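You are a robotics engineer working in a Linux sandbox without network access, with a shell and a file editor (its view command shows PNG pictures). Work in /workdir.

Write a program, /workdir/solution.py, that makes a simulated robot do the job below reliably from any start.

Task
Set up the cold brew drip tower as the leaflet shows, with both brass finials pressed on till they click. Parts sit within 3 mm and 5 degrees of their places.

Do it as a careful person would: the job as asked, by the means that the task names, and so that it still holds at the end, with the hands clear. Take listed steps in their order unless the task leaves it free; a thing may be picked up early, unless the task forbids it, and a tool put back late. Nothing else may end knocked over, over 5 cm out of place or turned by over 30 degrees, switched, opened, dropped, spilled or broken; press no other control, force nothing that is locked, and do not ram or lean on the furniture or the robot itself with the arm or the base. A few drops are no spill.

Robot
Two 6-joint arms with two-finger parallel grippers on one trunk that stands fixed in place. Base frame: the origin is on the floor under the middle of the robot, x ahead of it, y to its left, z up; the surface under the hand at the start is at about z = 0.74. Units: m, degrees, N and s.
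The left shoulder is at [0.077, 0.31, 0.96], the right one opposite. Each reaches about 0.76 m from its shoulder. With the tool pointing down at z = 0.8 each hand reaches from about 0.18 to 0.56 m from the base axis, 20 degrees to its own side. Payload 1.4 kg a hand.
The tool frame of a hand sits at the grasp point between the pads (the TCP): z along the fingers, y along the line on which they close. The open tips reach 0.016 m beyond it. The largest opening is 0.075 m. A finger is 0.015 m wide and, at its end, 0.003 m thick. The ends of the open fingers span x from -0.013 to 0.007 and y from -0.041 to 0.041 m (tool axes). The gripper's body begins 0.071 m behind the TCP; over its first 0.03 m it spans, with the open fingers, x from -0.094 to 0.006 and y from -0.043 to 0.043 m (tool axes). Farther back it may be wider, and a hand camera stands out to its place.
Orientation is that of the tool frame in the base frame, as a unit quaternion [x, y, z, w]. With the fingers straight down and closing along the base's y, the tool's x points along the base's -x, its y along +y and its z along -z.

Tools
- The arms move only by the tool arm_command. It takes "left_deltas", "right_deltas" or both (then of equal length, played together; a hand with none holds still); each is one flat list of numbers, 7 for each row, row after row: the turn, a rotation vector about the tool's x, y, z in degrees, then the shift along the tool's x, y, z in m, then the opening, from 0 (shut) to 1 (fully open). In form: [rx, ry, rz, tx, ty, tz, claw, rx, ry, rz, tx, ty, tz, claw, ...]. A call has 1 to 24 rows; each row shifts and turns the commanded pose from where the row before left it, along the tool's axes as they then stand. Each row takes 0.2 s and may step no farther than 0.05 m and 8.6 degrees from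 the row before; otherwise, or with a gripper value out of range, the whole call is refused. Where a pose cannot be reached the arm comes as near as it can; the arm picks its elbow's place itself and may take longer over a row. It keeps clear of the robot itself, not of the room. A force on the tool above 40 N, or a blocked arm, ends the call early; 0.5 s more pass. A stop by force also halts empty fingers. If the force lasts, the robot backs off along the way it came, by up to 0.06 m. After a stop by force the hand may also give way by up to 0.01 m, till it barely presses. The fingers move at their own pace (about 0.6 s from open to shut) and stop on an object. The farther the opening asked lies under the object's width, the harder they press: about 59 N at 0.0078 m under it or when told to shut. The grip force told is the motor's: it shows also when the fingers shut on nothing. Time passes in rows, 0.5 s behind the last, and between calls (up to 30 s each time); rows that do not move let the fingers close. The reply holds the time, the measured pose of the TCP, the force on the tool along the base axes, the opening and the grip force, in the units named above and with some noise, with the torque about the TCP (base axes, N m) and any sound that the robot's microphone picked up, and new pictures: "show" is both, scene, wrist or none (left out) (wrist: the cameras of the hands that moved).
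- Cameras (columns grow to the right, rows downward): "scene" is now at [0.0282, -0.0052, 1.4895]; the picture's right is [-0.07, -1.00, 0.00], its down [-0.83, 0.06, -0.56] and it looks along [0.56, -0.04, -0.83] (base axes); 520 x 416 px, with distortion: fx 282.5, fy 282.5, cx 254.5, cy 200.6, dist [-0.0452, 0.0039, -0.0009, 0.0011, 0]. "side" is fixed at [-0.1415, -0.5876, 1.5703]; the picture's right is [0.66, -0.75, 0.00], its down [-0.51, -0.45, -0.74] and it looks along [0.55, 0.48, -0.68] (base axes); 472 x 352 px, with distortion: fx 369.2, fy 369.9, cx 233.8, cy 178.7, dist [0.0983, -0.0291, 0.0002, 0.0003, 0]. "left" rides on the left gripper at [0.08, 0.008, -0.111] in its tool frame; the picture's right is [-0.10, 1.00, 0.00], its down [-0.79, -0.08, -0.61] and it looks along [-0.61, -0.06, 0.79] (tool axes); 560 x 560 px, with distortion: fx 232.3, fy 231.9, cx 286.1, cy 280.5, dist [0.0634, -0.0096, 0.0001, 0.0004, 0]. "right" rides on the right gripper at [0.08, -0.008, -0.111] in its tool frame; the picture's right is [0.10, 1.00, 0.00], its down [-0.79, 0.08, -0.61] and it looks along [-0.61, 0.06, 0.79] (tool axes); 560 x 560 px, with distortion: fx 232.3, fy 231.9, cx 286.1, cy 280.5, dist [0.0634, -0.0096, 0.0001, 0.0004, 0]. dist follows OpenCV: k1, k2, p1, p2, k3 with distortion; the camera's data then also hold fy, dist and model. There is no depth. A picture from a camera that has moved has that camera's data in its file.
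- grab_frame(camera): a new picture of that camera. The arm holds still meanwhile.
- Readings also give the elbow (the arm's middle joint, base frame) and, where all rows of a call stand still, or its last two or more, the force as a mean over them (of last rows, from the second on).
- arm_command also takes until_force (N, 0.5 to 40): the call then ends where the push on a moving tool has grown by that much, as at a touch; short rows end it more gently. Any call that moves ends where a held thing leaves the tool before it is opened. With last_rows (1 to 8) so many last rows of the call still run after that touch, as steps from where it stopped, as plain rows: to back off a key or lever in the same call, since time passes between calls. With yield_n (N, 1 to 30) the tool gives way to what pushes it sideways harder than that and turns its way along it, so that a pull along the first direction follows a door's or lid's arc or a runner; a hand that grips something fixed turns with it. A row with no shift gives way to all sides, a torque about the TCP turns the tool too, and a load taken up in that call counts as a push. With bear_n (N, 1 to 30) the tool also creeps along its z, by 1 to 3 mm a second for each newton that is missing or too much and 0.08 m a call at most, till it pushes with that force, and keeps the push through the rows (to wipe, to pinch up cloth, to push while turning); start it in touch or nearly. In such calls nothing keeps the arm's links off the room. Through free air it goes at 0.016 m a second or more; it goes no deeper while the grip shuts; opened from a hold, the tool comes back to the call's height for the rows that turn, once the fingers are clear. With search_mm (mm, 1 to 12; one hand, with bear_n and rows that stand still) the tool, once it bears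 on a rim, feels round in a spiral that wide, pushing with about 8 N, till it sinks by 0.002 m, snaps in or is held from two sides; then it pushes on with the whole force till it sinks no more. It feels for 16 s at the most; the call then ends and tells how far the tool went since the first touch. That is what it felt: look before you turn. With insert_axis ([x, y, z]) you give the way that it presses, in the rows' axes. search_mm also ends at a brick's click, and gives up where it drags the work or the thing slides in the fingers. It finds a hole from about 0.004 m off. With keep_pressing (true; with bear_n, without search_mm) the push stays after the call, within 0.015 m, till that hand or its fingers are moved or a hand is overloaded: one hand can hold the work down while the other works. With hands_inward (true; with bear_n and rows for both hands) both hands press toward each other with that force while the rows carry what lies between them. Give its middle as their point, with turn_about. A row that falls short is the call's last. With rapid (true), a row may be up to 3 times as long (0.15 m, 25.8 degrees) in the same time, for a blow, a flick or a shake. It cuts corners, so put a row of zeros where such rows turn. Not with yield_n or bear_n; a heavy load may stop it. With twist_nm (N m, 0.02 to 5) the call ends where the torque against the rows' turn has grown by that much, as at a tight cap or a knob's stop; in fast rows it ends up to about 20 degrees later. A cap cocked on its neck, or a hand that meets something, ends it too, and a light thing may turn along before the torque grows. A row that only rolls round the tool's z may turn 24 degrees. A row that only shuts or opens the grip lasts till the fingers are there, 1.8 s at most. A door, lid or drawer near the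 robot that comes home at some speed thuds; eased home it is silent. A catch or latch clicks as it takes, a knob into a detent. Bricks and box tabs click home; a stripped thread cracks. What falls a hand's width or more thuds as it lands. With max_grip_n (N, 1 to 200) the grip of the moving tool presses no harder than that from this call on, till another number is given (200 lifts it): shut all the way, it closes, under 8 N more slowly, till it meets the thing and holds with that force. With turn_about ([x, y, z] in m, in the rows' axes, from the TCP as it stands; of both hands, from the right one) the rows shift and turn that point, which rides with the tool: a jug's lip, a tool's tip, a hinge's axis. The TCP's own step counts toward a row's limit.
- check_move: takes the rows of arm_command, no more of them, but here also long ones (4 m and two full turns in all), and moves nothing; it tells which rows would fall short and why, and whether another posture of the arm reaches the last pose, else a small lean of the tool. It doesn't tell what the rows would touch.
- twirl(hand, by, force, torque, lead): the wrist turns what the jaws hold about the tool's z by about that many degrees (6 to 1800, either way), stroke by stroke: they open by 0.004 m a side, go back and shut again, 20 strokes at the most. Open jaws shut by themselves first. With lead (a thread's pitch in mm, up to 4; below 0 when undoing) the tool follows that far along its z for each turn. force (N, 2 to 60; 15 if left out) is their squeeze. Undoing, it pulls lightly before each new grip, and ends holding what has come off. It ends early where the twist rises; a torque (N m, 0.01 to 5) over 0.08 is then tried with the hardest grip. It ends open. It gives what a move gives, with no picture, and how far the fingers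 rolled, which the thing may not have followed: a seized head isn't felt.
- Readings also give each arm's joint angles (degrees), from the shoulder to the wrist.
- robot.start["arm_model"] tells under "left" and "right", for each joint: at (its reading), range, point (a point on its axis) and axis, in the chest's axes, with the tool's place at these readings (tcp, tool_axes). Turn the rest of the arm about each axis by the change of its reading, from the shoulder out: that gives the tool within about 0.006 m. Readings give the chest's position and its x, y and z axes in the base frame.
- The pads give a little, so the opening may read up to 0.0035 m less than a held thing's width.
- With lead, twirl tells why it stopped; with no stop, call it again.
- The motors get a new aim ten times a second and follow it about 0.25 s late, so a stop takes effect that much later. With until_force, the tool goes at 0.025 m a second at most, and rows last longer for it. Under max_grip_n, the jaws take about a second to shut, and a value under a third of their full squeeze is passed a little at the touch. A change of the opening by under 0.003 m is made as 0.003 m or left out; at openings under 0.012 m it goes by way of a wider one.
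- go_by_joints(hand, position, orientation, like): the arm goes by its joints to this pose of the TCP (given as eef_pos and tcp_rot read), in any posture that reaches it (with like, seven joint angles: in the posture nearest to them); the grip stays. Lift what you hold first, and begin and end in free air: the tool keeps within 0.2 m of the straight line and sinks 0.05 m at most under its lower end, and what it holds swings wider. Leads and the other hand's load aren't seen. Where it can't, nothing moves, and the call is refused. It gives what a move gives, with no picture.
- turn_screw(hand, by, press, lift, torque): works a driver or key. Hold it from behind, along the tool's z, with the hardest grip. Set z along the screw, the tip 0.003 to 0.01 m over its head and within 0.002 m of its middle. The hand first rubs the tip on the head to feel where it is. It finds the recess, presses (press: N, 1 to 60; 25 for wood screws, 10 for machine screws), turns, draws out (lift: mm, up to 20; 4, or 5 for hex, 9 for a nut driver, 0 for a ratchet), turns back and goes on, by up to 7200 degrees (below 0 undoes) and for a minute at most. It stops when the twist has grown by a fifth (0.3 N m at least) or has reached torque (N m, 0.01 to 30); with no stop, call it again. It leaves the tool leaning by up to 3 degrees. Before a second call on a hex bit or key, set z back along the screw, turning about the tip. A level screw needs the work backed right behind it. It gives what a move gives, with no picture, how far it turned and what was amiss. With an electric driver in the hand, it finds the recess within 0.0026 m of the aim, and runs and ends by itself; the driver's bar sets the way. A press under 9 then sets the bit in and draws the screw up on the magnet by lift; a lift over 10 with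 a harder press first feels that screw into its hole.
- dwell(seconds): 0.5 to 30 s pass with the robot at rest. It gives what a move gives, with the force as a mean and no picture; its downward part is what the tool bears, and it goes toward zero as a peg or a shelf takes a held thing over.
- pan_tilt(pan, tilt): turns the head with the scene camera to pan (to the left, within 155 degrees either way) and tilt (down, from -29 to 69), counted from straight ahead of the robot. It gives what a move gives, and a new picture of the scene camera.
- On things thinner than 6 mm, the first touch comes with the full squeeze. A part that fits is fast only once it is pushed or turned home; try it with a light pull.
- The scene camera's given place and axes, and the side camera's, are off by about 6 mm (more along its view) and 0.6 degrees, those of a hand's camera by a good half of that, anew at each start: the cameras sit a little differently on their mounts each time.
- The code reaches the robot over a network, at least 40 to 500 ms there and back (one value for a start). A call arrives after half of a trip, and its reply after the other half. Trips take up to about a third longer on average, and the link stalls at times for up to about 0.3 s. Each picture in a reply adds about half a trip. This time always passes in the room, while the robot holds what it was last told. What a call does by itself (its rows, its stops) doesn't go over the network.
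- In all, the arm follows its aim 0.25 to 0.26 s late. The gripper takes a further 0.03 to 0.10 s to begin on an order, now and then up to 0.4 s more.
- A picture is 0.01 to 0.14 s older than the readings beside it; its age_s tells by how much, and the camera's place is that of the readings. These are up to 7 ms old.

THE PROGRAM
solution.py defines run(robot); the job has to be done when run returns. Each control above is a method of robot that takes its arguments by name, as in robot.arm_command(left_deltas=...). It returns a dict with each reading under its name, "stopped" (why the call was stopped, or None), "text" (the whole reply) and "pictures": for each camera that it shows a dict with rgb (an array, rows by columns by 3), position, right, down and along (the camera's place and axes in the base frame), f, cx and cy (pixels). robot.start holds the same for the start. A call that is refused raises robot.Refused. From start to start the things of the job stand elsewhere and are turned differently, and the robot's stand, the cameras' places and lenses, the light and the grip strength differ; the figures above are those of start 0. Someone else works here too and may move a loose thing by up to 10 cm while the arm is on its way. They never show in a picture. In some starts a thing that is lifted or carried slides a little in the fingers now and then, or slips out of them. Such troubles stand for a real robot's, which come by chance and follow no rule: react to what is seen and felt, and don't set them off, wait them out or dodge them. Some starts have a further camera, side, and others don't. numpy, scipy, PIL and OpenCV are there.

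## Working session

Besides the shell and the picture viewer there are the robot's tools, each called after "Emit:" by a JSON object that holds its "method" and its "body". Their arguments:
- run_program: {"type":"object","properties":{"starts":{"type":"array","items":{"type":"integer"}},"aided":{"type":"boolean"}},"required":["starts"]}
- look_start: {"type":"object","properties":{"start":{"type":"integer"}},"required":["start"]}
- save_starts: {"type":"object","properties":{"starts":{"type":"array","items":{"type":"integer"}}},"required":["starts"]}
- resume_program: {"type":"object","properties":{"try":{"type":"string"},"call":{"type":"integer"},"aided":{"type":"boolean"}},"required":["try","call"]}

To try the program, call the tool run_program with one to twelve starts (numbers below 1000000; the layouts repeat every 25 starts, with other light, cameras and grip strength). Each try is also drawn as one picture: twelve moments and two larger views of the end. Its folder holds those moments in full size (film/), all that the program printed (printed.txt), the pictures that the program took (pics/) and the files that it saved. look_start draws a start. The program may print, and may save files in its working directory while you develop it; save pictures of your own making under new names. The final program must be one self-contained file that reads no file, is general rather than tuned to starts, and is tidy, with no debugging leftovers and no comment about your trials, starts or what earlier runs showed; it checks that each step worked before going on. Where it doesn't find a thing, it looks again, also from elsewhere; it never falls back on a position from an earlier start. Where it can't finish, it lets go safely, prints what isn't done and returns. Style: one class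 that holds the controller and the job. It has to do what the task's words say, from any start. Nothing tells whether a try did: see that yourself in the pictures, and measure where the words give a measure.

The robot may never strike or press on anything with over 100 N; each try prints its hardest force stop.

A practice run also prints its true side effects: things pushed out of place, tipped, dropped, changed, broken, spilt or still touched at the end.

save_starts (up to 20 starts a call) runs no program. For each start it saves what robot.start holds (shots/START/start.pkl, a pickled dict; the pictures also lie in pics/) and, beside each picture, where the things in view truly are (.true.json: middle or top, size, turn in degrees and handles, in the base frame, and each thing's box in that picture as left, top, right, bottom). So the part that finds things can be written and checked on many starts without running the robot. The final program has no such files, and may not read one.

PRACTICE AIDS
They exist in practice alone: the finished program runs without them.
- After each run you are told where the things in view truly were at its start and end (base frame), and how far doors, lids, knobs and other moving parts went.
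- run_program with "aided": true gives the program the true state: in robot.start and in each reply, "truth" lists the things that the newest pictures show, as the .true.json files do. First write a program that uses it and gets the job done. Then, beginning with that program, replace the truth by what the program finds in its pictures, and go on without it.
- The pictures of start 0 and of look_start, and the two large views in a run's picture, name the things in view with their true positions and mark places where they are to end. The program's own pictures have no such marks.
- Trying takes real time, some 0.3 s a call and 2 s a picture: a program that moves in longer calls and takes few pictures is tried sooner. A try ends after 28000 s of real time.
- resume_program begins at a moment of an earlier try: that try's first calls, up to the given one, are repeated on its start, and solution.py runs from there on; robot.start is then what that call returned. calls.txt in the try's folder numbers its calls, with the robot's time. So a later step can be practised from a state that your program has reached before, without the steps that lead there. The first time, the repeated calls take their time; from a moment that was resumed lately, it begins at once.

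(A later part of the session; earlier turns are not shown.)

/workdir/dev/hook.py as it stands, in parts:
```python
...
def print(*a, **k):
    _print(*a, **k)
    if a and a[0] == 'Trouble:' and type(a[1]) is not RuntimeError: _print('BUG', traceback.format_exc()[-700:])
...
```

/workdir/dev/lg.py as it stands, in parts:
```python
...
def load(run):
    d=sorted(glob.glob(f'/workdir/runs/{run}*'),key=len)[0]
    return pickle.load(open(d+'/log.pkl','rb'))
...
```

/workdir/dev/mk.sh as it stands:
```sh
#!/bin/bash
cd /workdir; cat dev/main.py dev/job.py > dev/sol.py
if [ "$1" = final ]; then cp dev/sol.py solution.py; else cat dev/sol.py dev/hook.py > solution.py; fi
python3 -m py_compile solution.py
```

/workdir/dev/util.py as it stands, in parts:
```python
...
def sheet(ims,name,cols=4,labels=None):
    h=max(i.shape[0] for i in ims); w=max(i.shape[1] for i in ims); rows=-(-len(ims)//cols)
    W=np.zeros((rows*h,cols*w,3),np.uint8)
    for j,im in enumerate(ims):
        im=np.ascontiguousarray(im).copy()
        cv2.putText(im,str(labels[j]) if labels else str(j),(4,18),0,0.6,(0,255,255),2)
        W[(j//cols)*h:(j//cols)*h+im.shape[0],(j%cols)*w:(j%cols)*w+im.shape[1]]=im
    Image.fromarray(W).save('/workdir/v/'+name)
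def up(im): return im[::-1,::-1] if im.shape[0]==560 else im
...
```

Emit:
{"method": "run_program", "body": {"starts": [200,201,202,203,204,205,206,207,208,209,210,211], "aided": false}}

```text
start 200: the program ran to its end; ended at 771 s after 461 calls; force stops 0; side effects: none; picture: runs/030_start200/film.png
truly, at the start (base frame, m): drip tower base middle [0.432, -0.017, 0.758], turned -90.0 degrees; long pillar middle [0.562, 0.321, 0.812], turned -92.0 degrees; long pillar middle [0.56, 0.261, 0.812], turned -92.0 degrees; holder plate middle [0.349, 0.24, 0.761], turned -92.0 degrees; short pillar middle [0.557, 0.201, 0.8], turned -92.0 degrees; short pillar middle [0.555, 0.141, 0.8], turned -92.0 degrees; holder plate middle [0.464, 0.235, 0.761], turned -92.0 degrees; small carafe middle [0.513, -0.346, 0.786], turned -94.0 degrees; grounds chamber middle [0.427, -0.215, 0.774], turned -94.0 degrees; stem filter middle [0.421, -0.3, 0.783], turned -94.0 degrees; water chamber middle [0.522, -0.227, 0.803], turned -94.0 degrees; chamber lid middle [0.416, -0.383, 0.76], turned -94.0 degrees; brass finial middle [0.35, -0.25, 0.758], turned -94.0 degrees; brass finial middle [0.344, -0.33, 0.758], turned -94.0 degrees; tower glass tray middle [0.442, -0.296, 0.762], turned -94.0 degrees; tower frame tray middle [0.444, 0.236, 0.748], turned -92.0 degrees
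truly, at the end (base frame, m): drip tower base middle [0.432, -0.017, 0.758], turned -90.0 degrees; long pillar middle [0.432, 0.058, 0.83], turned -128.0 degrees; long pillar middle [0.433, -0.093, 0.83], turned -138.0 degrees; holder plate middle [0.432, -0.017, 0.982], turned -89.0 degrees; short pillar middle [0.433, -0.093, 0.943], turned -127.0 degrees; short pillar middle [0.432, 0.058, 0.943], turned -100.0 degrees; holder plate middle [0.432, -0.018, 0.882], turned -90.0 degrees; small carafe middle [0.433, -0.017, 0.804], turned -50.0 degrees; grounds chamber middle [0.433, -0.017, 0.891], turned -64.0 degrees; stem filter middle [0.433, -0.017, 0.904], turned -51.0 degrees; water chamber middle [0.432, -0.016, 1.006], turned -65.0 degrees; chamber lid middle [0.432, -0.016, 1.072], turned -36.0 degrees; brass finial middle [0.432, 0.058, 1.002], turned -78.0 degrees; brass finial middle [0.433, -0.093, 1.002], turned -36.0 degrees; tower glass tray middle [0.441, -0.296, 0.762], turned -94.0 degrees; tower frame tray middle [0.443, 0.236, 0.748], turned -92.0 degrees

start 201: the program ran to its end; ended at 766 s after 484 calls; force stops 0; side effects: none; picture: runs/030_start201/film.png
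truly, at the start (base frame, m): drip tower base middle [0.477, -0.085, 0.758], turned -81.0 degrees; long pillar middle [0.559, 0.266, 0.812], turned -95.0 degrees; long pillar middle [0.554, 0.206, 0.812], turned -95.0 degrees; holder plate middle [0.342, 0.196, 0.761], turned -95.0 degrees; short pillar middle [0.548, 0.146, 0.8], turned -95.0 degrees; short pillar middle [0.543, 0.087, 0.8], turned -95.0 degrees; holder plate middle [0.456, 0.185, 0.761], turned -95.0 degrees; small carafe middle [0.545, -0.388, 0.786], turned -90.0 degrees; grounds chamber middle [0.451, -0.262, 0.774], turned -90.0 degrees; stem filter middle [0.45, -0.347, 0.783], turned -90.0 degrees; water chamber middle [0.546, -0.268, 0.803], turned -90.0 degrees; chamber lid middle [0.45, -0.43, 0.76], turned -90.0 degrees; brass finial middle [0.376, -0.301, 0.758], turned -90.0 degrees; brass finial middle [0.375, -0.381, 0.758], turned -90.0 degrees; tower frame tray middle [0.437, 0.187, 0.748], turned -95.0 degrees; tower glass tray middle [0.47, -0.342, 0.762], turned -90.0 degrees
truly, at the end (base frame, m): drip tower base middle [0.477, -0.085, 0.758], turned -81.0 degrees; long pillar middle [0.465, -0.011, 0.83], turned -134.0 degrees; long pillar middle [0.488, -0.159, 0.83], turned -134.0 degrees; holder plate middle [0.477, -0.084, 0.982], turned -81.0 degrees; short pillar middle [0.488, -0.159, 0.943], turned -115.0 degrees; short pillar middle [0.466, -0.01, 0.943], turned -118.0 degrees; holder plate middle [0.477, -0.084, 0.882], turned -81.0 degrees; small carafe middle [0.477, -0.084, 0.804], turned -50.0 degrees; grounds chamber middle [0.477, -0.083, 0.891], turned -68.0 degrees; stem filter middle [0.478, -0.083, 0.904], turned -60.0 degrees; water chamber middle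 [0.478, -0.084, 1.006], turned -68.0 degrees; chamber lid middle [0.477, -0.084, 1.072], turned -51.0 degrees; brass finial middle [0.488, -0.159, 1.002], turned 142.0 degrees; brass finial middle [0.466, -0.01, 1.002], turned -35.0 degrees; tower glass tray middle [0.47, -0.342, 0.762], turned -90.0 degrees; tower frame tray middle [0.436, 0.187, 0.748], turned -95.0 degrees
Trouble: the left arm was stopped: stopped in row 6 (left hand): the held thing left the tool; the commanded pose is now the measured one
Trouble: the right arm was stopped: stopped in row 5 (right hand): the held thing left the tool; the commanded pose is now the measured one
Trouble: the lid is not where it should be

start 202: the program ran to its end; ended at 671 s after 453 calls; force stops 0; side effects: none; picture: runs/030_start202/film.png
truly, at the start (base frame, m): drip tower base middle [0.523, 0.03, 0.758], turned -88.0 degrees; long pillar middle [0.622, 0.367, 0.812], turned -90.0 degrees; long pillar middle [0.622, 0.307, 0.812], turned -90.0 degrees; holder plate middle [0.412, 0.278, 0.761], turned -90.0 degrees; short pillar middle [0.622, 0.247, 0.8], turned -90.0 degrees; short pillar middle [0.621, 0.187, 0.8], turned -90.0 degrees; holder plate middle [0.527, 0.278, 0.761], turned -90.0 degrees; small carafe middle [0.575, -0.285, 0.786], turned -90.0 degrees; grounds chamber middle [0.48, -0.16, 0.774], turned -90.0 degrees; stem filter middle [0.48, -0.245, 0.783], turned -90.0 degrees; water chamber middle [0.575, -0.165, 0.803], turned -90.0 degrees; chamber lid middle [0.48, -0.328, 0.76], turned -90.0 degrees; brass finial middle [0.405, -0.2, 0.758], turned -90.0 degrees; brass finial middle [0.405, -0.28, 0.758], turned -90.0 degrees; tower frame tray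 middle [0.507, 0.278, 0.748], turned -90.0 degrees; tower glass tray middle [0.5, -0.24, 0.762], turned -90.0 degrees
truly, at the end (base frame, m): drip tower base middle [0.523, 0.03, 0.758], turned -88.0 degrees; long pillar middle [0.521, 0.105, 0.83], turned -118.0 degrees; long pillar middle [0.525, -0.046, 0.83], turned -134.0 degrees; holder plate middle [0.523, 0.03, 0.982], turned -89.0 degrees; short pillar middle [0.525, -0.046, 0.943], turned -125.0 degrees; short pillar middle [0.522, 0.105, 0.943], turned -99.0 degrees; holder plate middle [0.524, 0.03, 0.882], turned -88.0 degrees; small carafe middle [0.523, 0.03, 0.804], turned -63.0 degrees; grounds chamber middle [0.524, 0.031, 0.891], turned -77.0 degrees; stem filter middle [0.523, 0.031, 0.904], turned -68.0 degrees; water chamber middle [0.524, 0.03, 1.006], turned -75.0 degrees; chamber lid middle [0.523, 0.03, 1.072], turned -58.0 degrees; brass finial middle [0.522, 0.105, 1.002], turned -51.0 degrees; brass finial middle [0.525, -0.046, 1.002], turned -63.0 degrees; tower frame tray middle [0.507, 0.278, 0.748], turned -90.0 degrees; tower glass tray middle [0.499, -0.24, 0.762], turned -90.0 degrees

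start 203: the program ran to its end; ended at 924 s after 478 calls; force stops 0; side effects: none; picture: runs/030_start203/film.png
truly, at the start (base frame, m): drip tower base middle [0.468, -0.078, 0.758], turned -89.0 degrees; long pillar middle [0.548, 0.275, 0.812], turned -89.0 degrees; long pillar middle [0.549, 0.215, 0.812], turned -89.0 degrees; holder plate middle [0.34, 0.181, 0.761], turned -89.0 degrees; short pillar middle [0.55, 0.155, 0.8], turned -89.0 degrees; short pillar middle [0.552, 0.095, 0.8], turned -89.0 degrees; holder plate middle [0.455, 0.183, 0.761], turned -89.0 degrees; small carafe middle [0.546, -0.377, 0.786], turned -83.0 degrees; grounds chamber middle [0.438, -0.264, 0.774], turned -83.0 degrees; stem filter middle [0.447, -0.348, 0.783], turned -83.0 degrees; water chamber middle [0.533, -0.258, 0.803], turned -83.0 degrees; chamber lid middle [0.457, -0.431, 0.76], turned -83.0 degrees; brass finial middle [0.368, -0.312, 0.758], turned -83.0 degrees; brass finial middle [0.377, -0.392, 0.758], turned -83.0 degrees; tower glass tray middle [0.467, -0.341, 0.762], turned -83.0 degrees; tower frame tray middle [0.435, 0.183, 0.748], turned -89.0 degrees
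truly, at the end (base frame, m): drip tower base middle [0.468, -0.078, 0.758], turned -89.0 degrees; long pillar middle [0.469, -0.153, 0.83], turned -133.0 degrees; long pillar middle [0.467, -0.003, 0.83], turned -119.0 degrees; holder plate middle [0.468, -0.077, 0.982], turned -89.0 degrees; short pillar middle [0.469, -0.153, 0.943], turned -118.0 degrees; short pillar middle [0.467, -0.003, 0.943], turned -97.0 degrees; holder plate middle [0.468, -0.078, 0.882], turned -89.0 degrees; small carafe middle [0.468, -0.077, 0.804], turned -84.0 degrees; grounds chamber middle [0.469, -0.077, 0.891], turned -43.0 degrees; stem filter middle [0.469, -0.078, 0.904], turned -42.0 degrees; water chamber middle [0.468, -0.077, 1.006], turned -56.0 degrees; chamber lid middle [0.468, -0.078, 1.072], turned -31.0 degrees; brass finial middle [0.469, -0.153, 1.002], turned -59.0 degrees; brass finial middle [0.467, -0.003, 1.002], turned -24.0 degrees; tower glass tray middle [0.466, -0.341, 0.762], turned -83.0 degrees; tower frame tray middle [0.435, 0.183, 0.748], turned -89.0 degrees
Trouble: the carafe is not where it should be
Trouble: the right arm was stopped: stopped in row 6 (right hand): the held thing left the tool; the commanded pose is now the measured one

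start 204: the program ran to its end; ended at 1132 s after 558 calls; force stops 0; side effects: none; picture: runs/030_start204/film.png
truly, at the start (base frame, m): drip tower base middle [0.505, 0.074, 0.758], turned -90.0 degrees; long pillar middle [0.599, 0.429, 0.812], turned -89.0 degrees; long pillar middle [0.601, 0.369, 0.812], turned -89.0 degrees; holder plate middle [0.392, 0.334, 0.761], turned -89.0 degrees; short pillar middle [0.602, 0.309, 0.8], turned -89.0 degrees; short pillar middle [0.604, 0.249, 0.8], turned -89.0 degrees; holder plate middle [0.507, 0.337, 0.761], turned -89.0 degrees; small carafe middle [0.592, -0.227, 0.786], turned -89.0 degrees; grounds chamber middle [0.495, -0.104, 0.774], turned -89.0 degrees; stem filter middle [0.497, -0.189, 0.783], turned -89.0 degrees; water chamber middle [0.59, -0.107, 0.803], turned -89.0 degrees; chamber lid middle [0.498, -0.272, 0.76], turned -89.0 degrees; brass finial middle [0.421, -0.145, 0.758], turned -89.0 degrees; brass finial middle [0.422, -0.225, 0.758], turned -89.0 degrees; tower frame tray middle [0.487, 0.336, 0.748], turned -89.0 degrees; tower glass tray middle [0.517, -0.183, 0.762], turned -89.0 degrees
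truly, at the end (base frame, m): drip tower base middle [0.505, 0.074, 0.758], turned -90.0 degrees; long pillar middle [0.505, 0.149, 0.83], turned -123.0 degrees; long pillar middle [0.504, -0.001, 0.83], turned -126.0 degrees; holder plate middle [0.504, 0.074, 0.982], turned -91.0 degrees; short pillar middle [0.504, -0.001, 0.943], turned -122.0 degrees; short pillar middle [0.506, 0.149, 0.943], turned -100.0 degrees; holder plate middle [0.505, 0.074, 0.882], turned -90.0 degrees; small carafe middle [0.505, 0.074, 0.804], turned -95.0 degrees; grounds chamber middle [0.505, 0.074, 0.891], turned -69.0 degrees; stem filter middle [0.505, 0.074, 0.904], turned -70.0 degrees; water chamber middle [0.505, 0.074, 1.006], turned -68.0 degrees; chamber lid middle [0.504, 0.075, 1.072], turned -55.0 degrees; brass finial middle [0.504, -0.001, 1.002], turned -80.0 degrees; brass finial middle [0.506, 0.149, 1.002], turned -53.0 degrees; tower frame tray middle [0.487, 0.336, 0.748], turned -89.0 degrees; tower glass tray middle [0.516, -0.185, 0.762], turned -88.0 degrees
truly, parts that move: hall door turns from 0 (shut) to 88 (open) degrees: -0 at the start, -0 to -0 on the way, -0 at the end
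Trouble: the right arm was stopped: stopped in row 6 (right hand): the held thing left the tool; the commanded pose is now the measured one
Trouble: the carafe is not where it should be
Trouble: the left arm was stopped: stopped in row 7 (left hand): the held thing left the tool; the commanded pose is now the measured one
Trouble: the finial is not where it should be
Trouble: the finial is not where it should be

start 205: the program ran to its end; ended at 804 s after 444 calls; force stops 0; side effects: none; picture: runs/030_start205/film.png
truly, at the start (base frame, m): drip tower base middle [0.449, -0.017, 0.758], turned -91.0 degrees; long pillar middle [0.569, 0.332, 0.812], turned -89.0 degrees; long pillar middle [0.57, 0.272, 0.812], turned -89.0 degrees; holder plate middle [0.361, 0.237, 0.761], turned -89.0 degrees; short pillar middle [0.571, 0.212, 0.8], turned -89.0 degrees; short pillar middle [0.573, 0.152, 0.8], turned -89.0 degrees; holder plate middle [0.476, 0.239, 0.761], turned -89.0 degrees; small carafe middle [0.525, -0.335, 0.786], turned -90.0 degrees; grounds chamber middle [0.43, -0.21, 0.774], turned -90.0 degrees; stem filter middle [0.43, -0.295, 0.783], turned -90.0 degrees; water chamber middle [0.525, -0.215, 0.803], turned -90.0 degrees; chamber lid middle [0.43, -0.378, 0.76], turned -90.0 degrees; brass finial middle [0.355, -0.25, 0.758], turned -90.0 degrees; brass finial middle [0.355, -0.33, 0.758], turned -90.0 degrees; tower glass tray middle [0.45, -0.29, 0.762], turned -90.0 degrees; tower frame tray middle [0.456, 0.239, 0.748], turned -89.0 degrees
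truly, at the end (base frame, m): drip tower base middle [0.449, -0.017, 0.758], turned -91.0 degrees; long pillar middle [0.448, -0.092, 0.83], turned -133.0 degrees; long pillar middle [0.449, 0.058, 0.83], turned -119.0 degrees; holder plate middle [0.449, -0.017, 0.982], turned -90.0 degrees; short pillar middle [0.448, -0.092, 0.943], turned -123.0 degrees; short pillar middle [0.45, 0.058, 0.943], turned -109.0 degrees; holder plate middle [0.449, -0.017, 0.882], turned -90.0 degrees; small carafe middle [0.448, -0.017, 0.804], turned -46.0 degrees; grounds chamber middle [0.449, -0.016, 0.891], turned -69.0 degrees; stem filter middle [0.449, -0.017, 0.904], turned -53.0 degrees; water chamber middle [0.449, -0.016, 1.006], turned -61.0 degrees; chamber lid middle [0.449, -0.016, 1.072], turned -37.0 degrees; brass finial middle [0.45, 0.058, 1.002], turned -67.0 degrees; brass finial middle [0.448, -0.092, 1.002], turned -44.0 degrees; tower glass tray middle [0.449, -0.29, 0.762], turned -90.0 degrees; tower frame tray middle [0.455, 0.239, 0.748], turned -89.0 degrees

start 206: the program ran to its end; ended at 840 s after 453 calls; force stops 0; side effects: none; picture: runs/030_start206/film.png
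truly, at the start (base frame, m): drip tower base middle [0.501, 0.061, 0.758], turned -91.0 degrees; long pillar middle [0.612, 0.424, 0.812], turned -88.0 degrees; long pillar middle [0.614, 0.364, 0.812], turned -88.0 degrees; holder plate middle [0.405, 0.327, 0.761], turned -88.0 degrees; short pillar middle [0.616, 0.304, 0.8], turned -88.0 degrees; short pillar middle [0.618, 0.244, 0.8], turned -88.0 degrees; holder plate middle [0.52, 0.331, 0.761], turned -88.0 degrees; small carafe middle [0.572, -0.242, 0.786], turned -91.0 degrees; grounds chamber middle [0.479, -0.115, 0.774], turned -91.0 degrees; stem filter middle [0.477, -0.2, 0.783], turned -91.0 degrees; water chamber middle [0.574, -0.122, 0.803], turned -91.0 degrees; chamber lid middle [0.476, -0.283, 0.76], turned -91.0 degrees; brass finial middle [0.403, -0.154, 0.758], turned -91.0 degrees; brass finial middle [0.402, -0.234, 0.758], turned -91.0 degrees; tower frame tray middle [0.5, 0.33, 0.748], turned -88.0 degrees; tower glass tray middle [0.497, -0.195, 0.762], turned -91.0 degrees
truly, at the end (base frame, m): drip tower base middle [0.501, 0.061, 0.758], turned -91.0 degrees; long pillar middle [0.504, 0.136, 0.83], turned -124.0 degrees; long pillar middle [0.5, -0.014, 0.83], turned -124.0 degrees; holder plate middle [0.502, 0.061, 0.982], turned -92.0 degrees; short pillar middle [0.499, -0.014, 0.943], turned -114.0 degrees; short pillar middle [0.503, 0.136, 0.943], turned -102.0 degrees; holder plate middle [0.502, 0.061, 0.882], turned -92.0 degrees; small carafe middle [0.501, 0.062, 0.804], turned -60.0 degrees; grounds chamber middle [0.502, 0.063, 0.891], turned -69.0 degrees; stem filter middle [0.501, 0.063, 0.904], turned -63.0 degrees; water chamber middle [0.501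, 0.062, 1.006], turned -72.0 degrees; chamber lid middle [0.501, 0.062, 1.072], turned -52.0 degrees; brass finial middle [0.503, 0.136, 1.002], turned -65.0 degrees; brass finial middle [0.499, -0.014, 1.002], turned -77.0 degrees; tower frame tray middle [0.5, 0.33, 0.748], turned -88.0 degrees; tower glass tray middle [0.497, -0.195, 0.762], turned -91.0 degrees

start 207: the program ran to its end; ended at 742 s after 430 calls; force stops 0; side effects: none; picture: runs/030_start207/film.png
truly, at the start (base frame, m): drip tower base middle [0.496, -0.02, 0.758], turned -89.0 degrees; long pillar middle [0.607, 0.328, 0.812], turned -90.0 degrees; long pillar middle [0.608, 0.268, 0.812], turned -90.0 degrees; holder plate middle [0.398, 0.237, 0.761], turned -90.0 degrees; short pillar middle [0.608, 0.208, 0.8], turned -90.0 degrees; short pillar middle [0.609, 0.148, 0.8], turned -90.0 degrees; holder plate middle [0.513, 0.237, 0.761], turned -90.0 degrees; small carafe middle [0.582, -0.33, 0.786], turned -86.0 degrees; grounds chamber middle [0.479, -0.211, 0.774], turned -86.0 degrees; stem filter middle [0.484, -0.296, 0.783], turned -86.0 degrees; water chamber middle [0.574, -0.21, 0.803], turned -86.0 degrees; chamber lid middle [0.49, -0.379, 0.76], turned -86.0 degrees; brass finial middle [0.407, -0.256, 0.758], turned -86.0 degrees; brass finial middle [0.412, -0.336, 0.758], turned -86.0 degrees; tower frame tray middle [0.493, 0.237, 0.748], turned -90.0 degrees; tower glass tray middle [0.504, -0.29, 0.762], turned -86.0 degrees
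truly, at the end (base frame, m): drip tower base middle [0.496, -0.02, 0.758], turned -89.0 degrees; long pillar middle [0.495, 0.055, 0.83], turned -117.0 degrees; long pillar middle [0.497, -0.095, 0.83], turned -130.0 degrees; holder plate middle [0.496, -0.02, 0.982], turned -89.0 degrees; short pillar middle [0.497, -0.095, 0.943], turned -120.0 degrees; short pillar middle [0.495, 0.055, 0.943], turned -104.0 degrees; holder plate middle [0.496, -0.02, 0.882], turned -89.0 degrees; small carafe middle [0.496, -0.019, 0.804], turned -48.0 degrees; grounds chamber middle [0.497, -0.019, 0.891], turned -64.0 degrees; stem filter middle [0.497, -0.019, 0.904], turned -59.0 degrees; water chamber middle [0.496, -0.02, 1.006], turned -70.0 degrees; chamber lid middle [0.495, -0.02, 1.072], turned -46.0 degrees; brass finial middle [0.495, 0.055, 1.002], turned -57.0 degrees; brass finial middle [0.497, -0.095, 1.002], turned -64.0 degrees; tower glass tray middle [0.504, -0.29, 0.762], turned -86.0 degrees; tower frame tray middle [0.493, 0.237, 0.748], turned -90.0 degrees

start 208: the program ran to its end; ended at 639 s after 432 calls; force stops 0; side effects: none; picture: runs/030_start208/film.png
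truly, at the start (base frame, m): drip tower base middle [0.479, 0.072, 0.758], turned -100.0 degrees; long pillar middle [0.605, 0.422, 0.812], turned -92.0 degrees; long pillar middle [0.603, 0.362, 0.812], turned -92.0 degrees; holder plate middle [0.392, 0.34, 0.761], turned -92.0 degrees; short pillar middle [0.601, 0.302, 0.8], turned -92.0 degrees; short pillar middle [0.599, 0.242, 0.8], turned -92.0 degrees; holder plate middle [0.507, 0.336, 0.761], turned -92.0 degrees; small carafe middle [0.575, -0.235, 0.786], turned -90.0 degrees; grounds chamber middle [0.48, -0.11, 0.774], turned -90.0 degrees; stem filter middle [0.48, -0.195, 0.783], turned -90.0 degrees; water chamber middle [0.575, -0.115, 0.803], turned -90.0 degrees; chamber lid middle [0.48, -0.278, 0.76], turned -90.0 degrees; brass finial middle [0.405, -0.15, 0.758], turned -90.0 degrees; brass finial middle [0.405, -0.23, 0.758], turned -90.0 degrees; tower frame tray middle [0.487, 0.336, 0.748], turned -92.0 degrees; tower glass tray middle [0.5, -0.19, 0.762], turned -90.0 degrees
truly, at the end (base frame, m): drip tower base middle [0.48, 0.072, 0.758], turned -100.0 degrees; long pillar middle [0.493, 0.146, 0.83], turned -128.0 degrees; long pillar middle [0.467, -0.001, 0.83], turned -127.0 degrees; holder plate middle [0.48, 0.072, 0.982], turned -100.0 degrees; short pillar middle [0.493, 0.146, 0.943], turned -113.0 degrees; short pillar middle [0.467, -0.001, 0.943], turned -129.0 degrees; holder plate middle [0.48, 0.073, 0.882], turned -100.0 degrees; small carafe middle [0.48, 0.073, 0.804], turned -61.0 degrees; grounds chamber middle [0.48, 0.073, 0.891], turned -71.0 degrees; stem filter middle [0.481, 0.073, 0.904], turned -66.0 degrees; water chamber middle [0.48, 0.073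, 1.006], turned -73.0 degrees; chamber lid middle [0.479, 0.073, 1.072], turned -58.0 degrees; brass finial middle [0.467, -0.001, 1.002], turned -71.0 degrees; brass finial middle [0.493, 0.146, 1.002], turned -50.0 degrees; tower frame tray middle [0.487, 0.336, 0.748], turned -92.0 degrees; tower glass tray middle [0.499, -0.19, 0.762], turned -90.0 degrees

start 209: the program ran to its end; ended at 778 s after 435 calls; force stops 0; side effects: none; picture: runs/030_start209/film.png
truly, at the start (base frame, m): drip tower base middle [0.424, -0.125, 0.758], turned -91.0 degrees; long pillar middle [0.573, 0.216, 0.812], turned -96.0 degrees; long pillar middle [0.567, 0.156, 0.812], turned -96.0 degrees; holder plate middle [0.355, 0.148, 0.761], turned -96.0 degrees; short pillar middle [0.561, 0.097, 0.8], turned -96.0 degrees; short pillar middle [0.555, 0.037, 0.8], turned -96.0 degrees; holder plate middle [0.469, 0.136, 0.761], turned -96.0 degrees; small carafe middle [0.543, -0.426, 0.786], turned -88.0 degrees; grounds chamber middle [0.444, -0.304, 0.774], turned -88.0 degrees; stem filter middle [0.447, -0.389, 0.783], turned -88.0 degrees; water chamber middle [0.539, -0.306, 0.803], turned -88.0 degrees; chamber lid middle [0.45, -0.472, 0.76], turned -88.0 degrees; brass finial middle [0.37, -0.346, 0.758], turned -88.0 degrees; brass finial middle [0.373, -0.426, 0.758], turned -88.0 degrees; tower glass tray middle [0.467, -0.383, 0.762], turned -88.0 degrees; tower frame tray middle [0.45, 0.138, 0.748], turned -96.0 degrees
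truly, at the end (base frame, m): drip tower base middle [0.424, -0.125, 0.758], turned -91.0 degrees; long pillar middle [0.424, -0.2, 0.83], turned -135.0 degrees; long pillar middle [0.425, -0.05, 0.83], turned -122.0 degrees; holder plate middle [0.424, -0.125, 0.982], turned -91.0 degrees; short pillar middle [0.424, -0.2, 0.943], turned -127.0 degrees; short pillar middle [0.425, -0.05, 0.943], turned -108.0 degrees; holder plate middle [0.424, -0.125, 0.882], turned -91.0 degrees; small carafe middle [0.424, -0.125, 0.804], turned -49.0 degrees; grounds chamber middle [0.425, -0.125, 0.891], turned -60.0 degrees; stem filter middle [0.424, -0.124, 0.904], turned -45.0 degrees; water chamber middle [0.425, -0.125, 1.006], turned -58.0 degrees; chamber lid middle [0.424, -0.124, 1.072], turned -35.0 degrees; brass finial middle [0.424, -0.2, 1.002], turned -63.0 degrees; brass finial middle [0.425, -0.05, 1.002], turned -39.0 degrees; tower glass tray middle [0.466, -0.383, 0.762], turned -88.0 degrees; tower frame tray middle [0.449, 0.138, 0.748], turned -96.0 degrees

start 210: the program ran to its end; ended at 710 s after 450 calls; force stops 0; side effects: none; picture: runs/030_start210/film.png
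truly, at the start (base frame, m): drip tower base middle [0.443, -0.031, 0.758], turned -87.0 degrees; long pillar middle [0.558, 0.328, 0.812], turned -86.0 degrees; long pillar middle [0.562, 0.268, 0.812], turned -86.0 degrees; holder plate middle [0.355, 0.224, 0.761], turned -86.0 degrees; short pillar middle [0.566, 0.208, 0.8], turned -86.0 degrees; short pillar middle [0.57, 0.148, 0.8], turned -86.0 degrees; holder plate middle [0.469, 0.232, 0.761], turned -86.0 degrees; small carafe middle [0.515, -0.339, 0.786], turned -91.0 degrees; grounds chamber middle [0.423, -0.212, 0.774], turned -91.0 degrees; stem filter middle [0.421, -0.296, 0.783], turned -91.0 degrees; water chamber middle [0.518, -0.219, 0.803], turned -91.0 degrees; chamber lid middle [0.419, -0.379, 0.76], turned -91.0 degrees; brass finial middle [0.347, -0.25, 0.758], turned -91.0 degrees; brass finial middle [0.345, -0.33, 0.758], turned -91.0 degrees; tower glass tray middle [0.441, -0.292, 0.762], turned -91.0 degrees; tower frame tray middle [0.449, 0.23, 0.748], turned -86.0 degrees
truly, at the end (base frame, m): drip tower base middle [0.443, -0.031, 0.758], turned -87.0 degrees; long pillar middle [0.446, -0.106, 0.83], turned -135.0 degrees; long pillar middle [0.44, 0.044, 0.83], turned -118.0 degrees; holder plate middle [0.443, -0.031, 0.982], turned -88.0 degrees; short pillar middle [0.447, -0.106, 0.943], turned -118.0 degrees; short pillar middle [0.44, 0.044, 0.943], turned -107.0 degrees; holder plate middle [0.443, -0.03, 0.882], turned -88.0 degrees; small carafe middle [0.443, -0.031, 0.804], turned -59.0 degrees; grounds chamber middle [0.443, -0.031, 0.891], turned -72.0 degrees; stem filter middle [0.443, -0.031, 0.904], turned -60.0 degrees; water chamber middle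 [0.443, -0.031, 1.006], turned -64.0 degrees; chamber lid middle [0.443, -0.03, 1.072], turned -54.0 degrees; brass finial middle [0.447, -0.106, 1.002], turned -93.0 degrees; brass finial middle [0.44, 0.044, 1.002], turned -27.0 degrees; tower glass tray middle [0.441, -0.292, 0.762], turned -91.0 degrees; tower frame tray middle [0.449, 0.23, 0.748], turned -86.0 degrees
Trouble: the lid is not where it should be

start 211: the program ran to its end; ended at 663 s after 427 calls; force stops 0; side effects: none; picture: runs/030_start211/film.png
truly, at the start (base frame, m): drip tower base middle [0.427, -0.078, 0.758], turned -88.0 degrees; long pillar middle [0.52, 0.28, 0.812], turned -89.0 degrees; long pillar middle [0.521, 0.22, 0.812], turned -89.0 degrees; holder plate middle [0.311, 0.186, 0.761], turned -89.0 degrees; short pillar middle [0.522, 0.16, 0.8], turned -89.0 degrees; short pillar middle [0.523, 0.1, 0.8], turned -89.0 degrees; holder plate middle [0.426, 0.188, 0.761], turned -89.0 degrees; small carafe middle [0.481, -0.392, 0.786], turned -92.0 degrees; grounds chamber middle [0.391, -0.263, 0.774], turned -92.0 degrees; stem filter middle [0.387, -0.348, 0.783], turned -92.0 degrees; water chamber middle [0.485, -0.272, 0.803], turned -92.0 degrees; chamber lid middle [0.384, -0.431, 0.76], turned -92.0 degrees; brass finial middle [0.314, -0.3, 0.758], turned -92.0 degrees; brass finial middle [0.311, -0.38, 0.758], turned -92.0 degrees; tower glass tray middle [0.407, -0.344, 0.762], turned -92.0 degrees; tower frame tray middle [0.406, 0.188, 0.748], turned -89.0 degrees
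truly, at the end (base frame, m): drip tower base middle [0.427, -0.078, 0.758], turned -88.0 degrees; long pillar middle [0.43, -0.153, 0.83], turned -132.0 degrees; long pillar middle [0.424, -0.003, 0.83], turned -119.0 degrees; holder plate middle [0.428, -0.078, 0.982], turned -88.0 degrees; short pillar middle [0.43, -0.152, 0.943], turned -126.0 degrees; short pillar middle [0.424, -0.003, 0.943], turned -100.0 degrees; holder plate middle [0.427, -0.077, 0.882], turned -88.0 degrees; small carafe middle [0.427, -0.077, 0.804], turned -50.0 degrees; grounds chamber middle [0.428, -0.077, 0.891], turned -70.0 degrees; stem filter middle [0.428, -0.077, 0.904], turned -51.0 degrees; water chamber middle [0.428, -0.077, 1.006], turned -62.0 degrees; chamber lid middle [0.427, -0.077, 1.072], turned -40.0 degrees; brass finial middle [0.43, -0.152, 1.002], turned -50.0 degrees; brass finial middle [0.424, -0.003, 1.002], turned -11.0 degrees; tower glass tray middle [0.407, -0.344, 0.762], turned -92.0 degrees; tower frame tray middle [0.406, 0.188, 0.748], turned -89.0 degrees
```

```bash
cd /workdir; md5sum solution.py; ls runs/030_start204 runs/030_start204/film; ls runs/030_start204/pics | wc -l; ls runs/030_start204/pics | head -5; head -5 runs/030_start204/calls.txt; grep -ci "snap\|click" runs/030_start20[0-4]/calls.txt; cat runs/030_start204/printed.txt | cut -c1-160
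```

```text
0f453074d1f1523ccf87f432cc632f29  solution.py
runs/030_start204:
calls.txt
film
film.png
pics
printed.txt
solution.py

runs/030_start204/film:
00_0s.png
01_50s.png
02_108s.png
03_191s.png
04_275s.png
05_383s.png
06_568s.png
07_668s.png
08_781s.png
09_897s.png
10_1059s.png
11_1132s.png
450
000_left.json
000_left.png
000_right.json
000_right.png
000_scene.json
1 2.2 s arm_command
2 4.5 s arm_command
3 6.2 s arm_command
4 8.2 s arm_command
5 9.7 s pan_tilt
runs/030_start200/calls.txt:0
runs/030_start201/calls.txt:0
runs/030_start202/calls.txt:0
runs/030_start203/calls.txt:0
runs/030_start204/calls.txt:0
Trouble: the right arm was stopped: stopped in row 6 (right hand): the held thing left the tool; the commanded pose is now the measured one
Trouble: the carafe is not where it should be
Trouble: the left arm was stopped: stopped in row 7 (left hand): the held thing left the tool; the commanded pose is now the measured one
Trouble: the finial is not where it should be
Trouble: the finial is not where it should be
```

View /workdir/runs/030_start204/film.png

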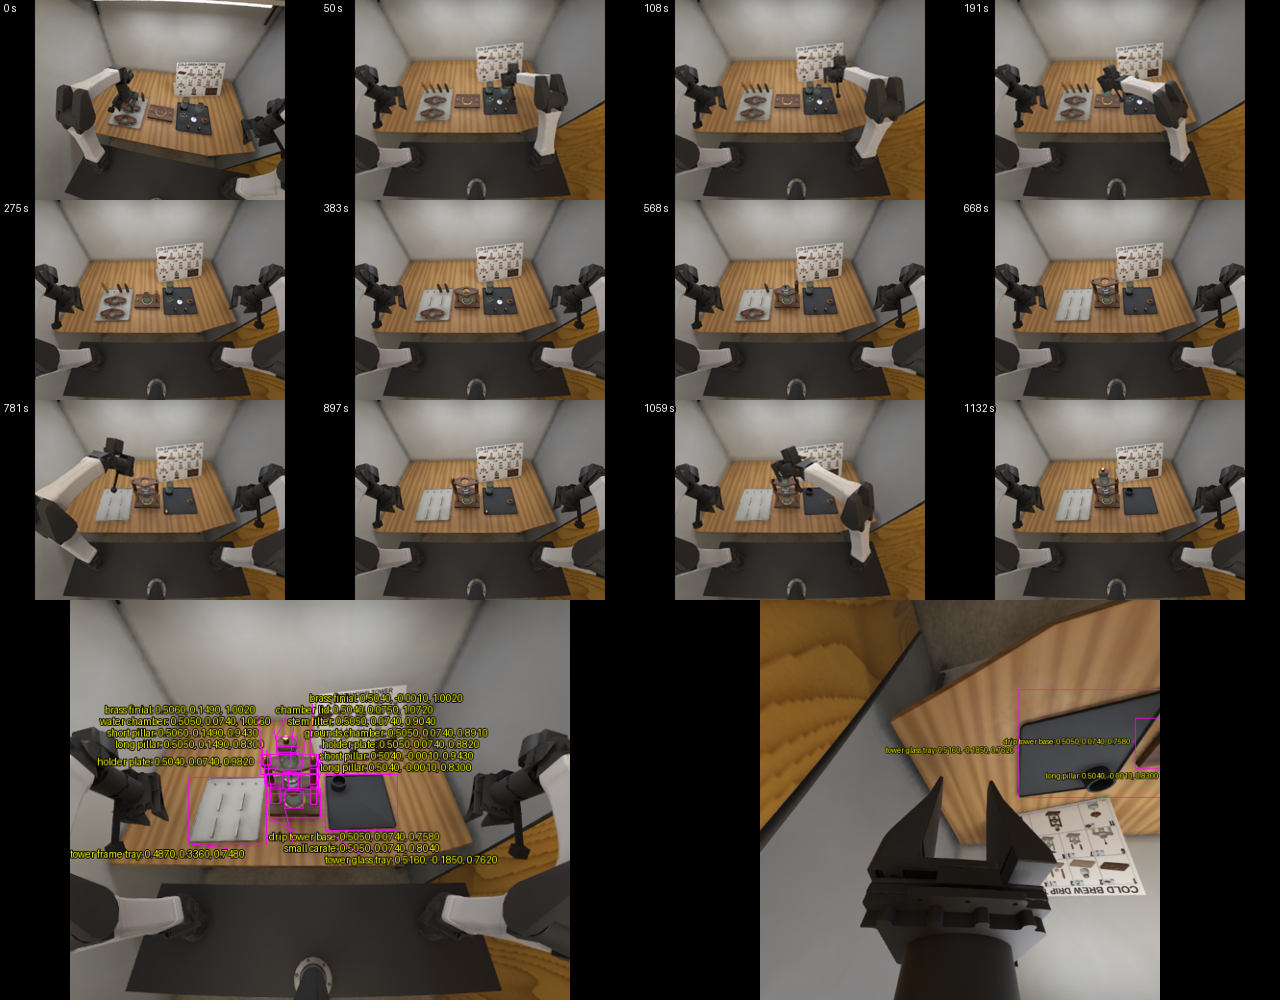

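```bash
cd /workdir && ls runs/030_start204/pics | grep scene.png | tr '\n' ' '; echo; grep -n "" runs/030_start204/calls.txt | awk '$2>660 && $2<1000 && $4=="grab_frame" {printf "%s@%s ", $1, $2}' | sed 's/[0-9]*://g'; echo; ls runs/030_start204/pics | grep png | sed -n '135,205p' | tr '\n' ' '; sed -n 1,30p dev/util.py
```

```text
000_scene.png 006_scene.png 015_scene.png 037_scene.png 057_scene.png 108_scene.png 142_scene.png 173_scene.png 210_scene.png 246_scene.png 294_scene.png 325_scene.png 352_scene.png 385_scene.png 403_scene.png 451_scene.png 460_scene.png 484_scene.png 539_scene.png 572_scene.png 605_scene.png 
344@663.2 346@667.8 348@676.4 350@680.6 352@684.7 356@690.1 363@703.7 365@710.0 368@720.2 371@731.8 374@742.0 377@754.9 379@758.7 381@762.2 386@768.6 389@780.9 391@784.8 393@787.4 395@789.4 397@792.1 399@794.9 407@808.4 409@812.2 411@818.6 413@823.0 415@826.7 418@834.5 420@841.0 423@851.0 426@860.5 428@864.6 430@869.6 432@874.1 434@882.2 436@886.0 438@889.7 441@897.3 443@903.6 446@913.7 449@923.7 451@928.3 453@936.4 455@940.2 457@943.9 461@949.4 464@957.6 466@961.7 468@964.9 470@968.3 472@971.5 474@974.2 476@976.1 478@979.1 480@981.9 482@984.6 484@987.4 
365_left.png 368_left.png 370_left.png 372_left.png 374_left.png 376_left.png 378_left.png 383_left.png 385_scene.png 387_left.png 389_left.png 391_left.png 395_left.png 403_scene.png 405_left.png 408_right.png 411_left.png 415_right.png 418_left.png 420_left.png 422_left.png 427_left.png 430_left.png 433_left.png 435_left.png 437_left.png 439_left.png 441_left.png 449_left.png 451_scene.png 453_right.png 455_right.png 457_right.png 460_scene.png 462_left.png 465_right.png 468_right.png 470_right.png 472_right.png 474_right.png 477_right.png 479_right.png 481_right.png 484_scene.png 486_left.png 489_right.png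 492_right.png 494_right.png 496_right.png 498_right.png 500_right.png 505_right.png 508_right.png 510_right.png 512_right.png 514_right.png 516_right.png 518_right.png 520_right.png 522_right.png 524_right.png 526_right.png 528_right.png 537_right.png 539_scene.png 541_right.png 543_right.png 545_right.png 549_right.png 552_right.png 554_right.png import pickle,numpy as np,cv2
from PIL import Image
def pics(run):
    L=pickle.load(open(f'/workdir/runs/{run}/log.pkl','rb')); out=[]; last=None
    for l in L:
        if 'left_eef_pos' in l: last=l
        for c,p in l.get('pictures',{}).items(): out.append(dict(cam=c,pic=p,tag=l['tag'],state=last,truth=l.get('truth')))
    return out
def sheet(ims,name,cols=4,labels=None):
    h=max(i.shape[0] for i in ims); w=max(i.shape[1] for i in ims); rows=-(-len(ims)//cols)
    W=np.zeros((rows*h,cols*w,3),np.uint8)
    for j,im in enumerate(ims):
        im=np.ascontiguousarray(im).copy()
        cv2.putText(im,str(labels[j]) if labels else str(j),(4,18),0,0.6,(0,255,255),2)
        W[(j//cols)*h:(j//cols)*h+im.shape[0],(j%cols)*w:(j%cols)*w+im.shape[1]]=im
    Image.fromarray(W).save('/workdir/v/'+name)
def up(im): return im[::-1,::-1] if im.shape[0]==560 else im
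def plot(series,name='a.png',W=1400,H=150,xt=None):
    out=[]
    for label,y,c in series:
        im=np.full((H,W,3),255,np.uint8); y=np.asarray(y,float); lo,hi=np.percentile(y,[2,98]); m=(hi-lo)*.25+1e-9; lo-=m; hi+=m
        P=np.c_[40+np.arange(len(y))*(W-60)/len(y),(hi-y)/(hi-lo)*H].round().astype(np.int32)
        z=int(hi/(hi-lo)*H); cv2.line(im,(0,z),(W,z),(180,180,180)); cv2.polylines(im,[P],False,(200,200,200))
        for p,k in zip(P,c): cv2.circle(im,tuple(map(int,p)),4,(int(130+125*k),int(130-130*abs(k)),int(130-125*k)),-1)
        cv2.putText(im,f'{label} {lo:.2f}..{hi:.2f}',(4,14),0,.5,(0,0,0)); im[-1]=0; out.append(im)
    Image.fromarray(np.vstack(out)).save('/workdir/v/'+name)
```

```bash
cd /workdir && python3 - <<'E'
import sys; sys.path.insert(0,'dev')
from util import *
def get(n):
    im=np.array(Image.open(f'runs/030_start204/pics/{n}.png').convert('RGB'))
    if 'scene' in n: return cv2.resize(im[110:290,170:350],(340,340),interpolation=cv2.INTER_CUBIC)
    return np.ascontiguousarray(up(im)[170:510,110:450])
ns=['387_left','395_left','403_scene','411_left','422_left','427_left','451_scene','453_right','455_right','457_right','460_scene','468_right','477_right','481_right','484_scene','500_right']
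sheet([get(n) for n in ns],'a.png',4,ns)
E
```

```text
(no output)
```

View /workdir/v/a.png

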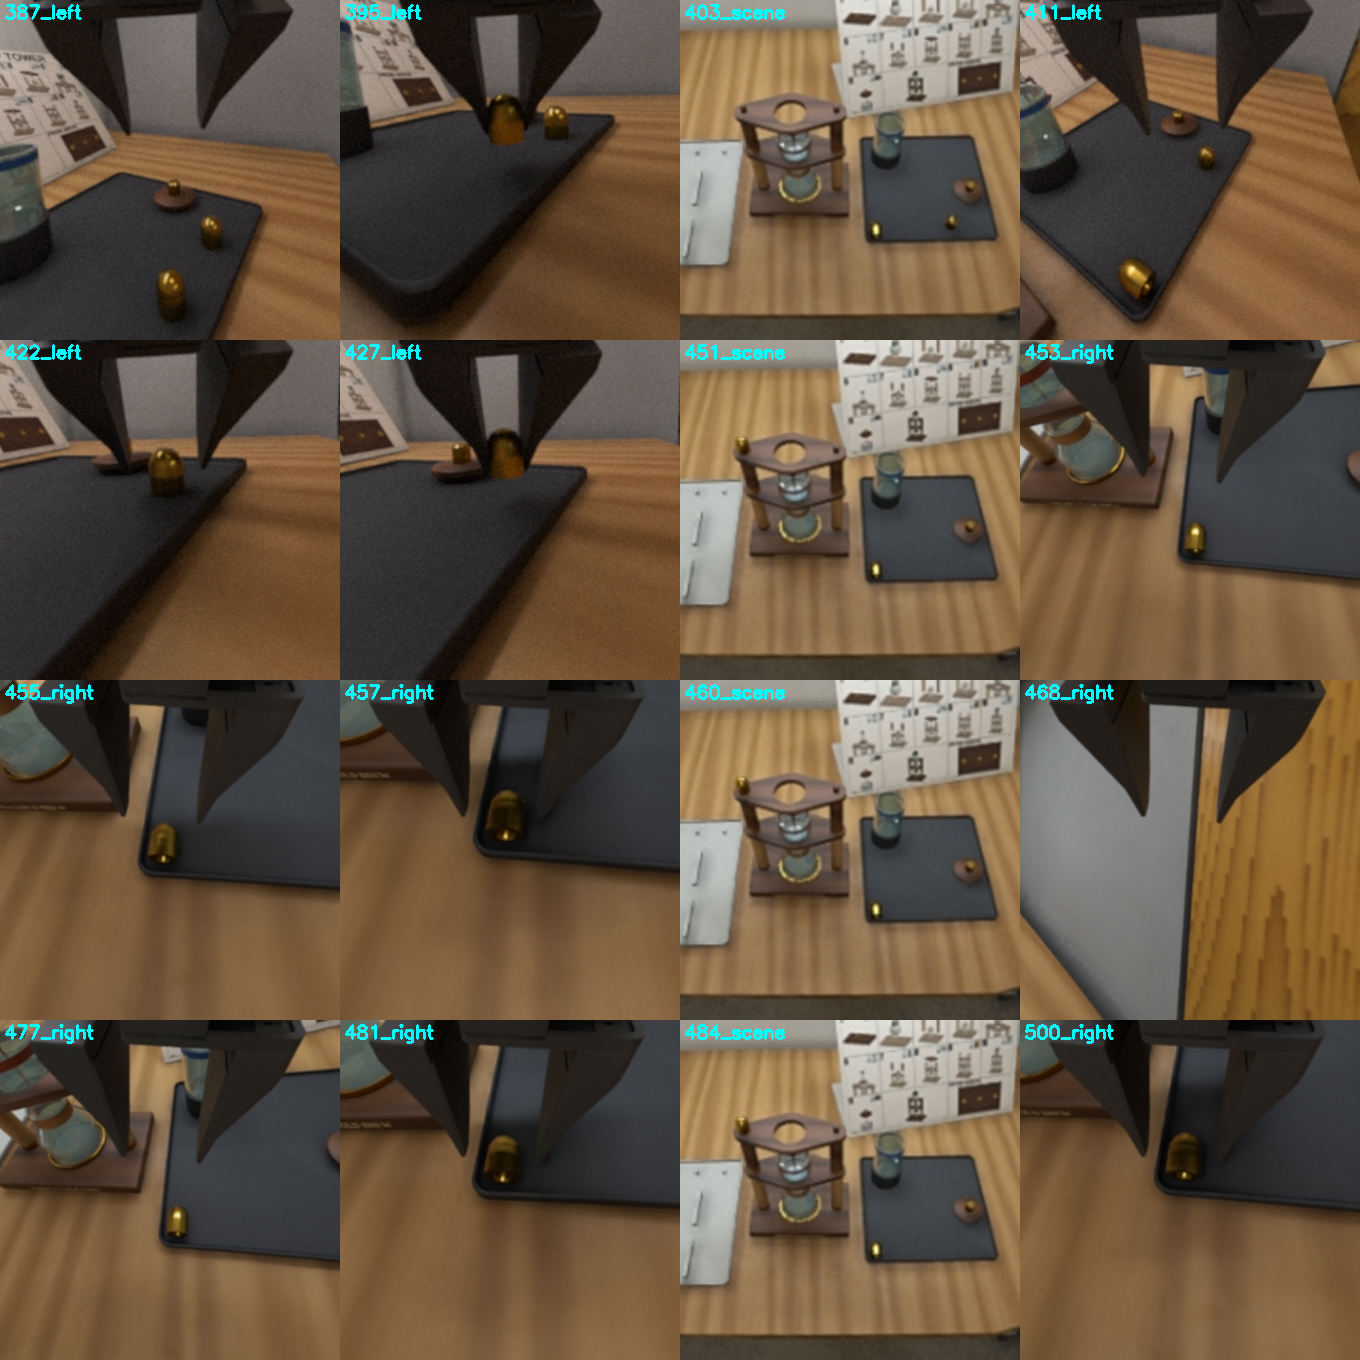

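```bash
cd /workdir && cp solution.py dev/final_030.py && dev/mk.sh && python3 - <<'E'
import sys; sys.path.insert(0,'/workdir/dev')
from lg import *
# match of the part at the three looks before a grip, over logged tries
rows={}
for run in [r.split('/')[-1] for r in sorted(glob.glob('/workdir/runs/02[04578]_*'))]:
    try: L=load(run)
    except FileNotFoundError: continue
    txt=open(f'/workdir/runs/{run}/printed.txt').read().split('\n')
    for i,l in enumerate(txt):
        if l.startswith('PLAN'):
            ms=[]
            for x in txt[i+1:i+5]:
                if ' look ' not in x: break
                ms.append(float(x.split(' m ')[1].split('/')[0]))
            nxt=txt[i+1+len(ms)]
            if 'not where' in nxt: print(run,l.split()[3:6],ms,nxt[:50])
            elif len(ms)==3: rows.setdefault(l.split()[3],[]).append(ms)
np.set_printoptions(precision=2)
for k,v in rows.items(): v=np.array(v); print(k,len(v),'min',v.min(0),'median',np.median(v,0))
E
```

```text
020_start31 ['filter', '8', 'right'] [0.04] Trouble: the filter is not where it should be
020_start35 ['finial', '11', 'right'] [0.72, 0.01] Trouble: the finial is not where it should be
020_start39 ['filter', '8', 'right'] [0.91, 0.91, 0.16] Trouble: the filter is not where it should be
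020_start44 ['grounds', 'chamber', '7'] [0.75, 0.16] Trouble: the grounds chamber is not where it shoul
024_start77 ['grounds', 'chamber', '7'] [0.72, 0.19] Trouble: the grounds chamber is not where it shoul
024_start78 ['carafe', '6', 'right'] [0.74, 0.11] Trouble: the carafe is not where it should be
025_start88 ['short', 'pillar', '3'] [0.77, 0.92] Trouble: the plate is not where it should be
025_start91 ['grounds', 'chamber', '7'] [0.68, 0.21] Trouble: the grounds chamber is not where it shoul
025_start93 ['lid', '10', 'right'] [0.48, 0.39] Trouble: the lid is not where it should be
025_start94 ['filter', '8', 'right'] [0.93, 0.04] Trouble: the filter is not where it should be
027_start106 ['grounds', 'chamber', '7'] [0.58, 0.14] Trouble: the grounds chamber is not where it shoul
028_start112 ['finial', '12', 'right'] [0.88, 0.85, 0.85] Trouble: the lid is not where it should be
028_start120 ['grounds', 'chamber', '7'] [0.72, 0.15] Trouble: the grounds chamber is not where it shoul
carafe 60 min [0.56 0.6  0.54] median [0.68 0.71 0.69]
long 119 min [0.76 0.83 0.85] median [0.85 0.91 0.92]
plate 117 min [0.66 0.67 0.64] median [0.82 0.84 0.82]
grounds 59 min [0.54 0.54 0.57] median [0.69 0.72 0.72]
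filter 64 min [0.77 0.79 0.77] median [0.88 0.88 0.88]
short 114 min [0.82 0.85 0.87] median [0.91 0.93 0.94]
finial 109 min [0.64 0.6  0.56] median [0.82 0.8  0.77]
water 55 min [0.59 0.67 0.59] median [0.72 0.78 0.78]
lid 57 min [0.49 0.52 0.48] median [0.69 0.67 0.65]
```

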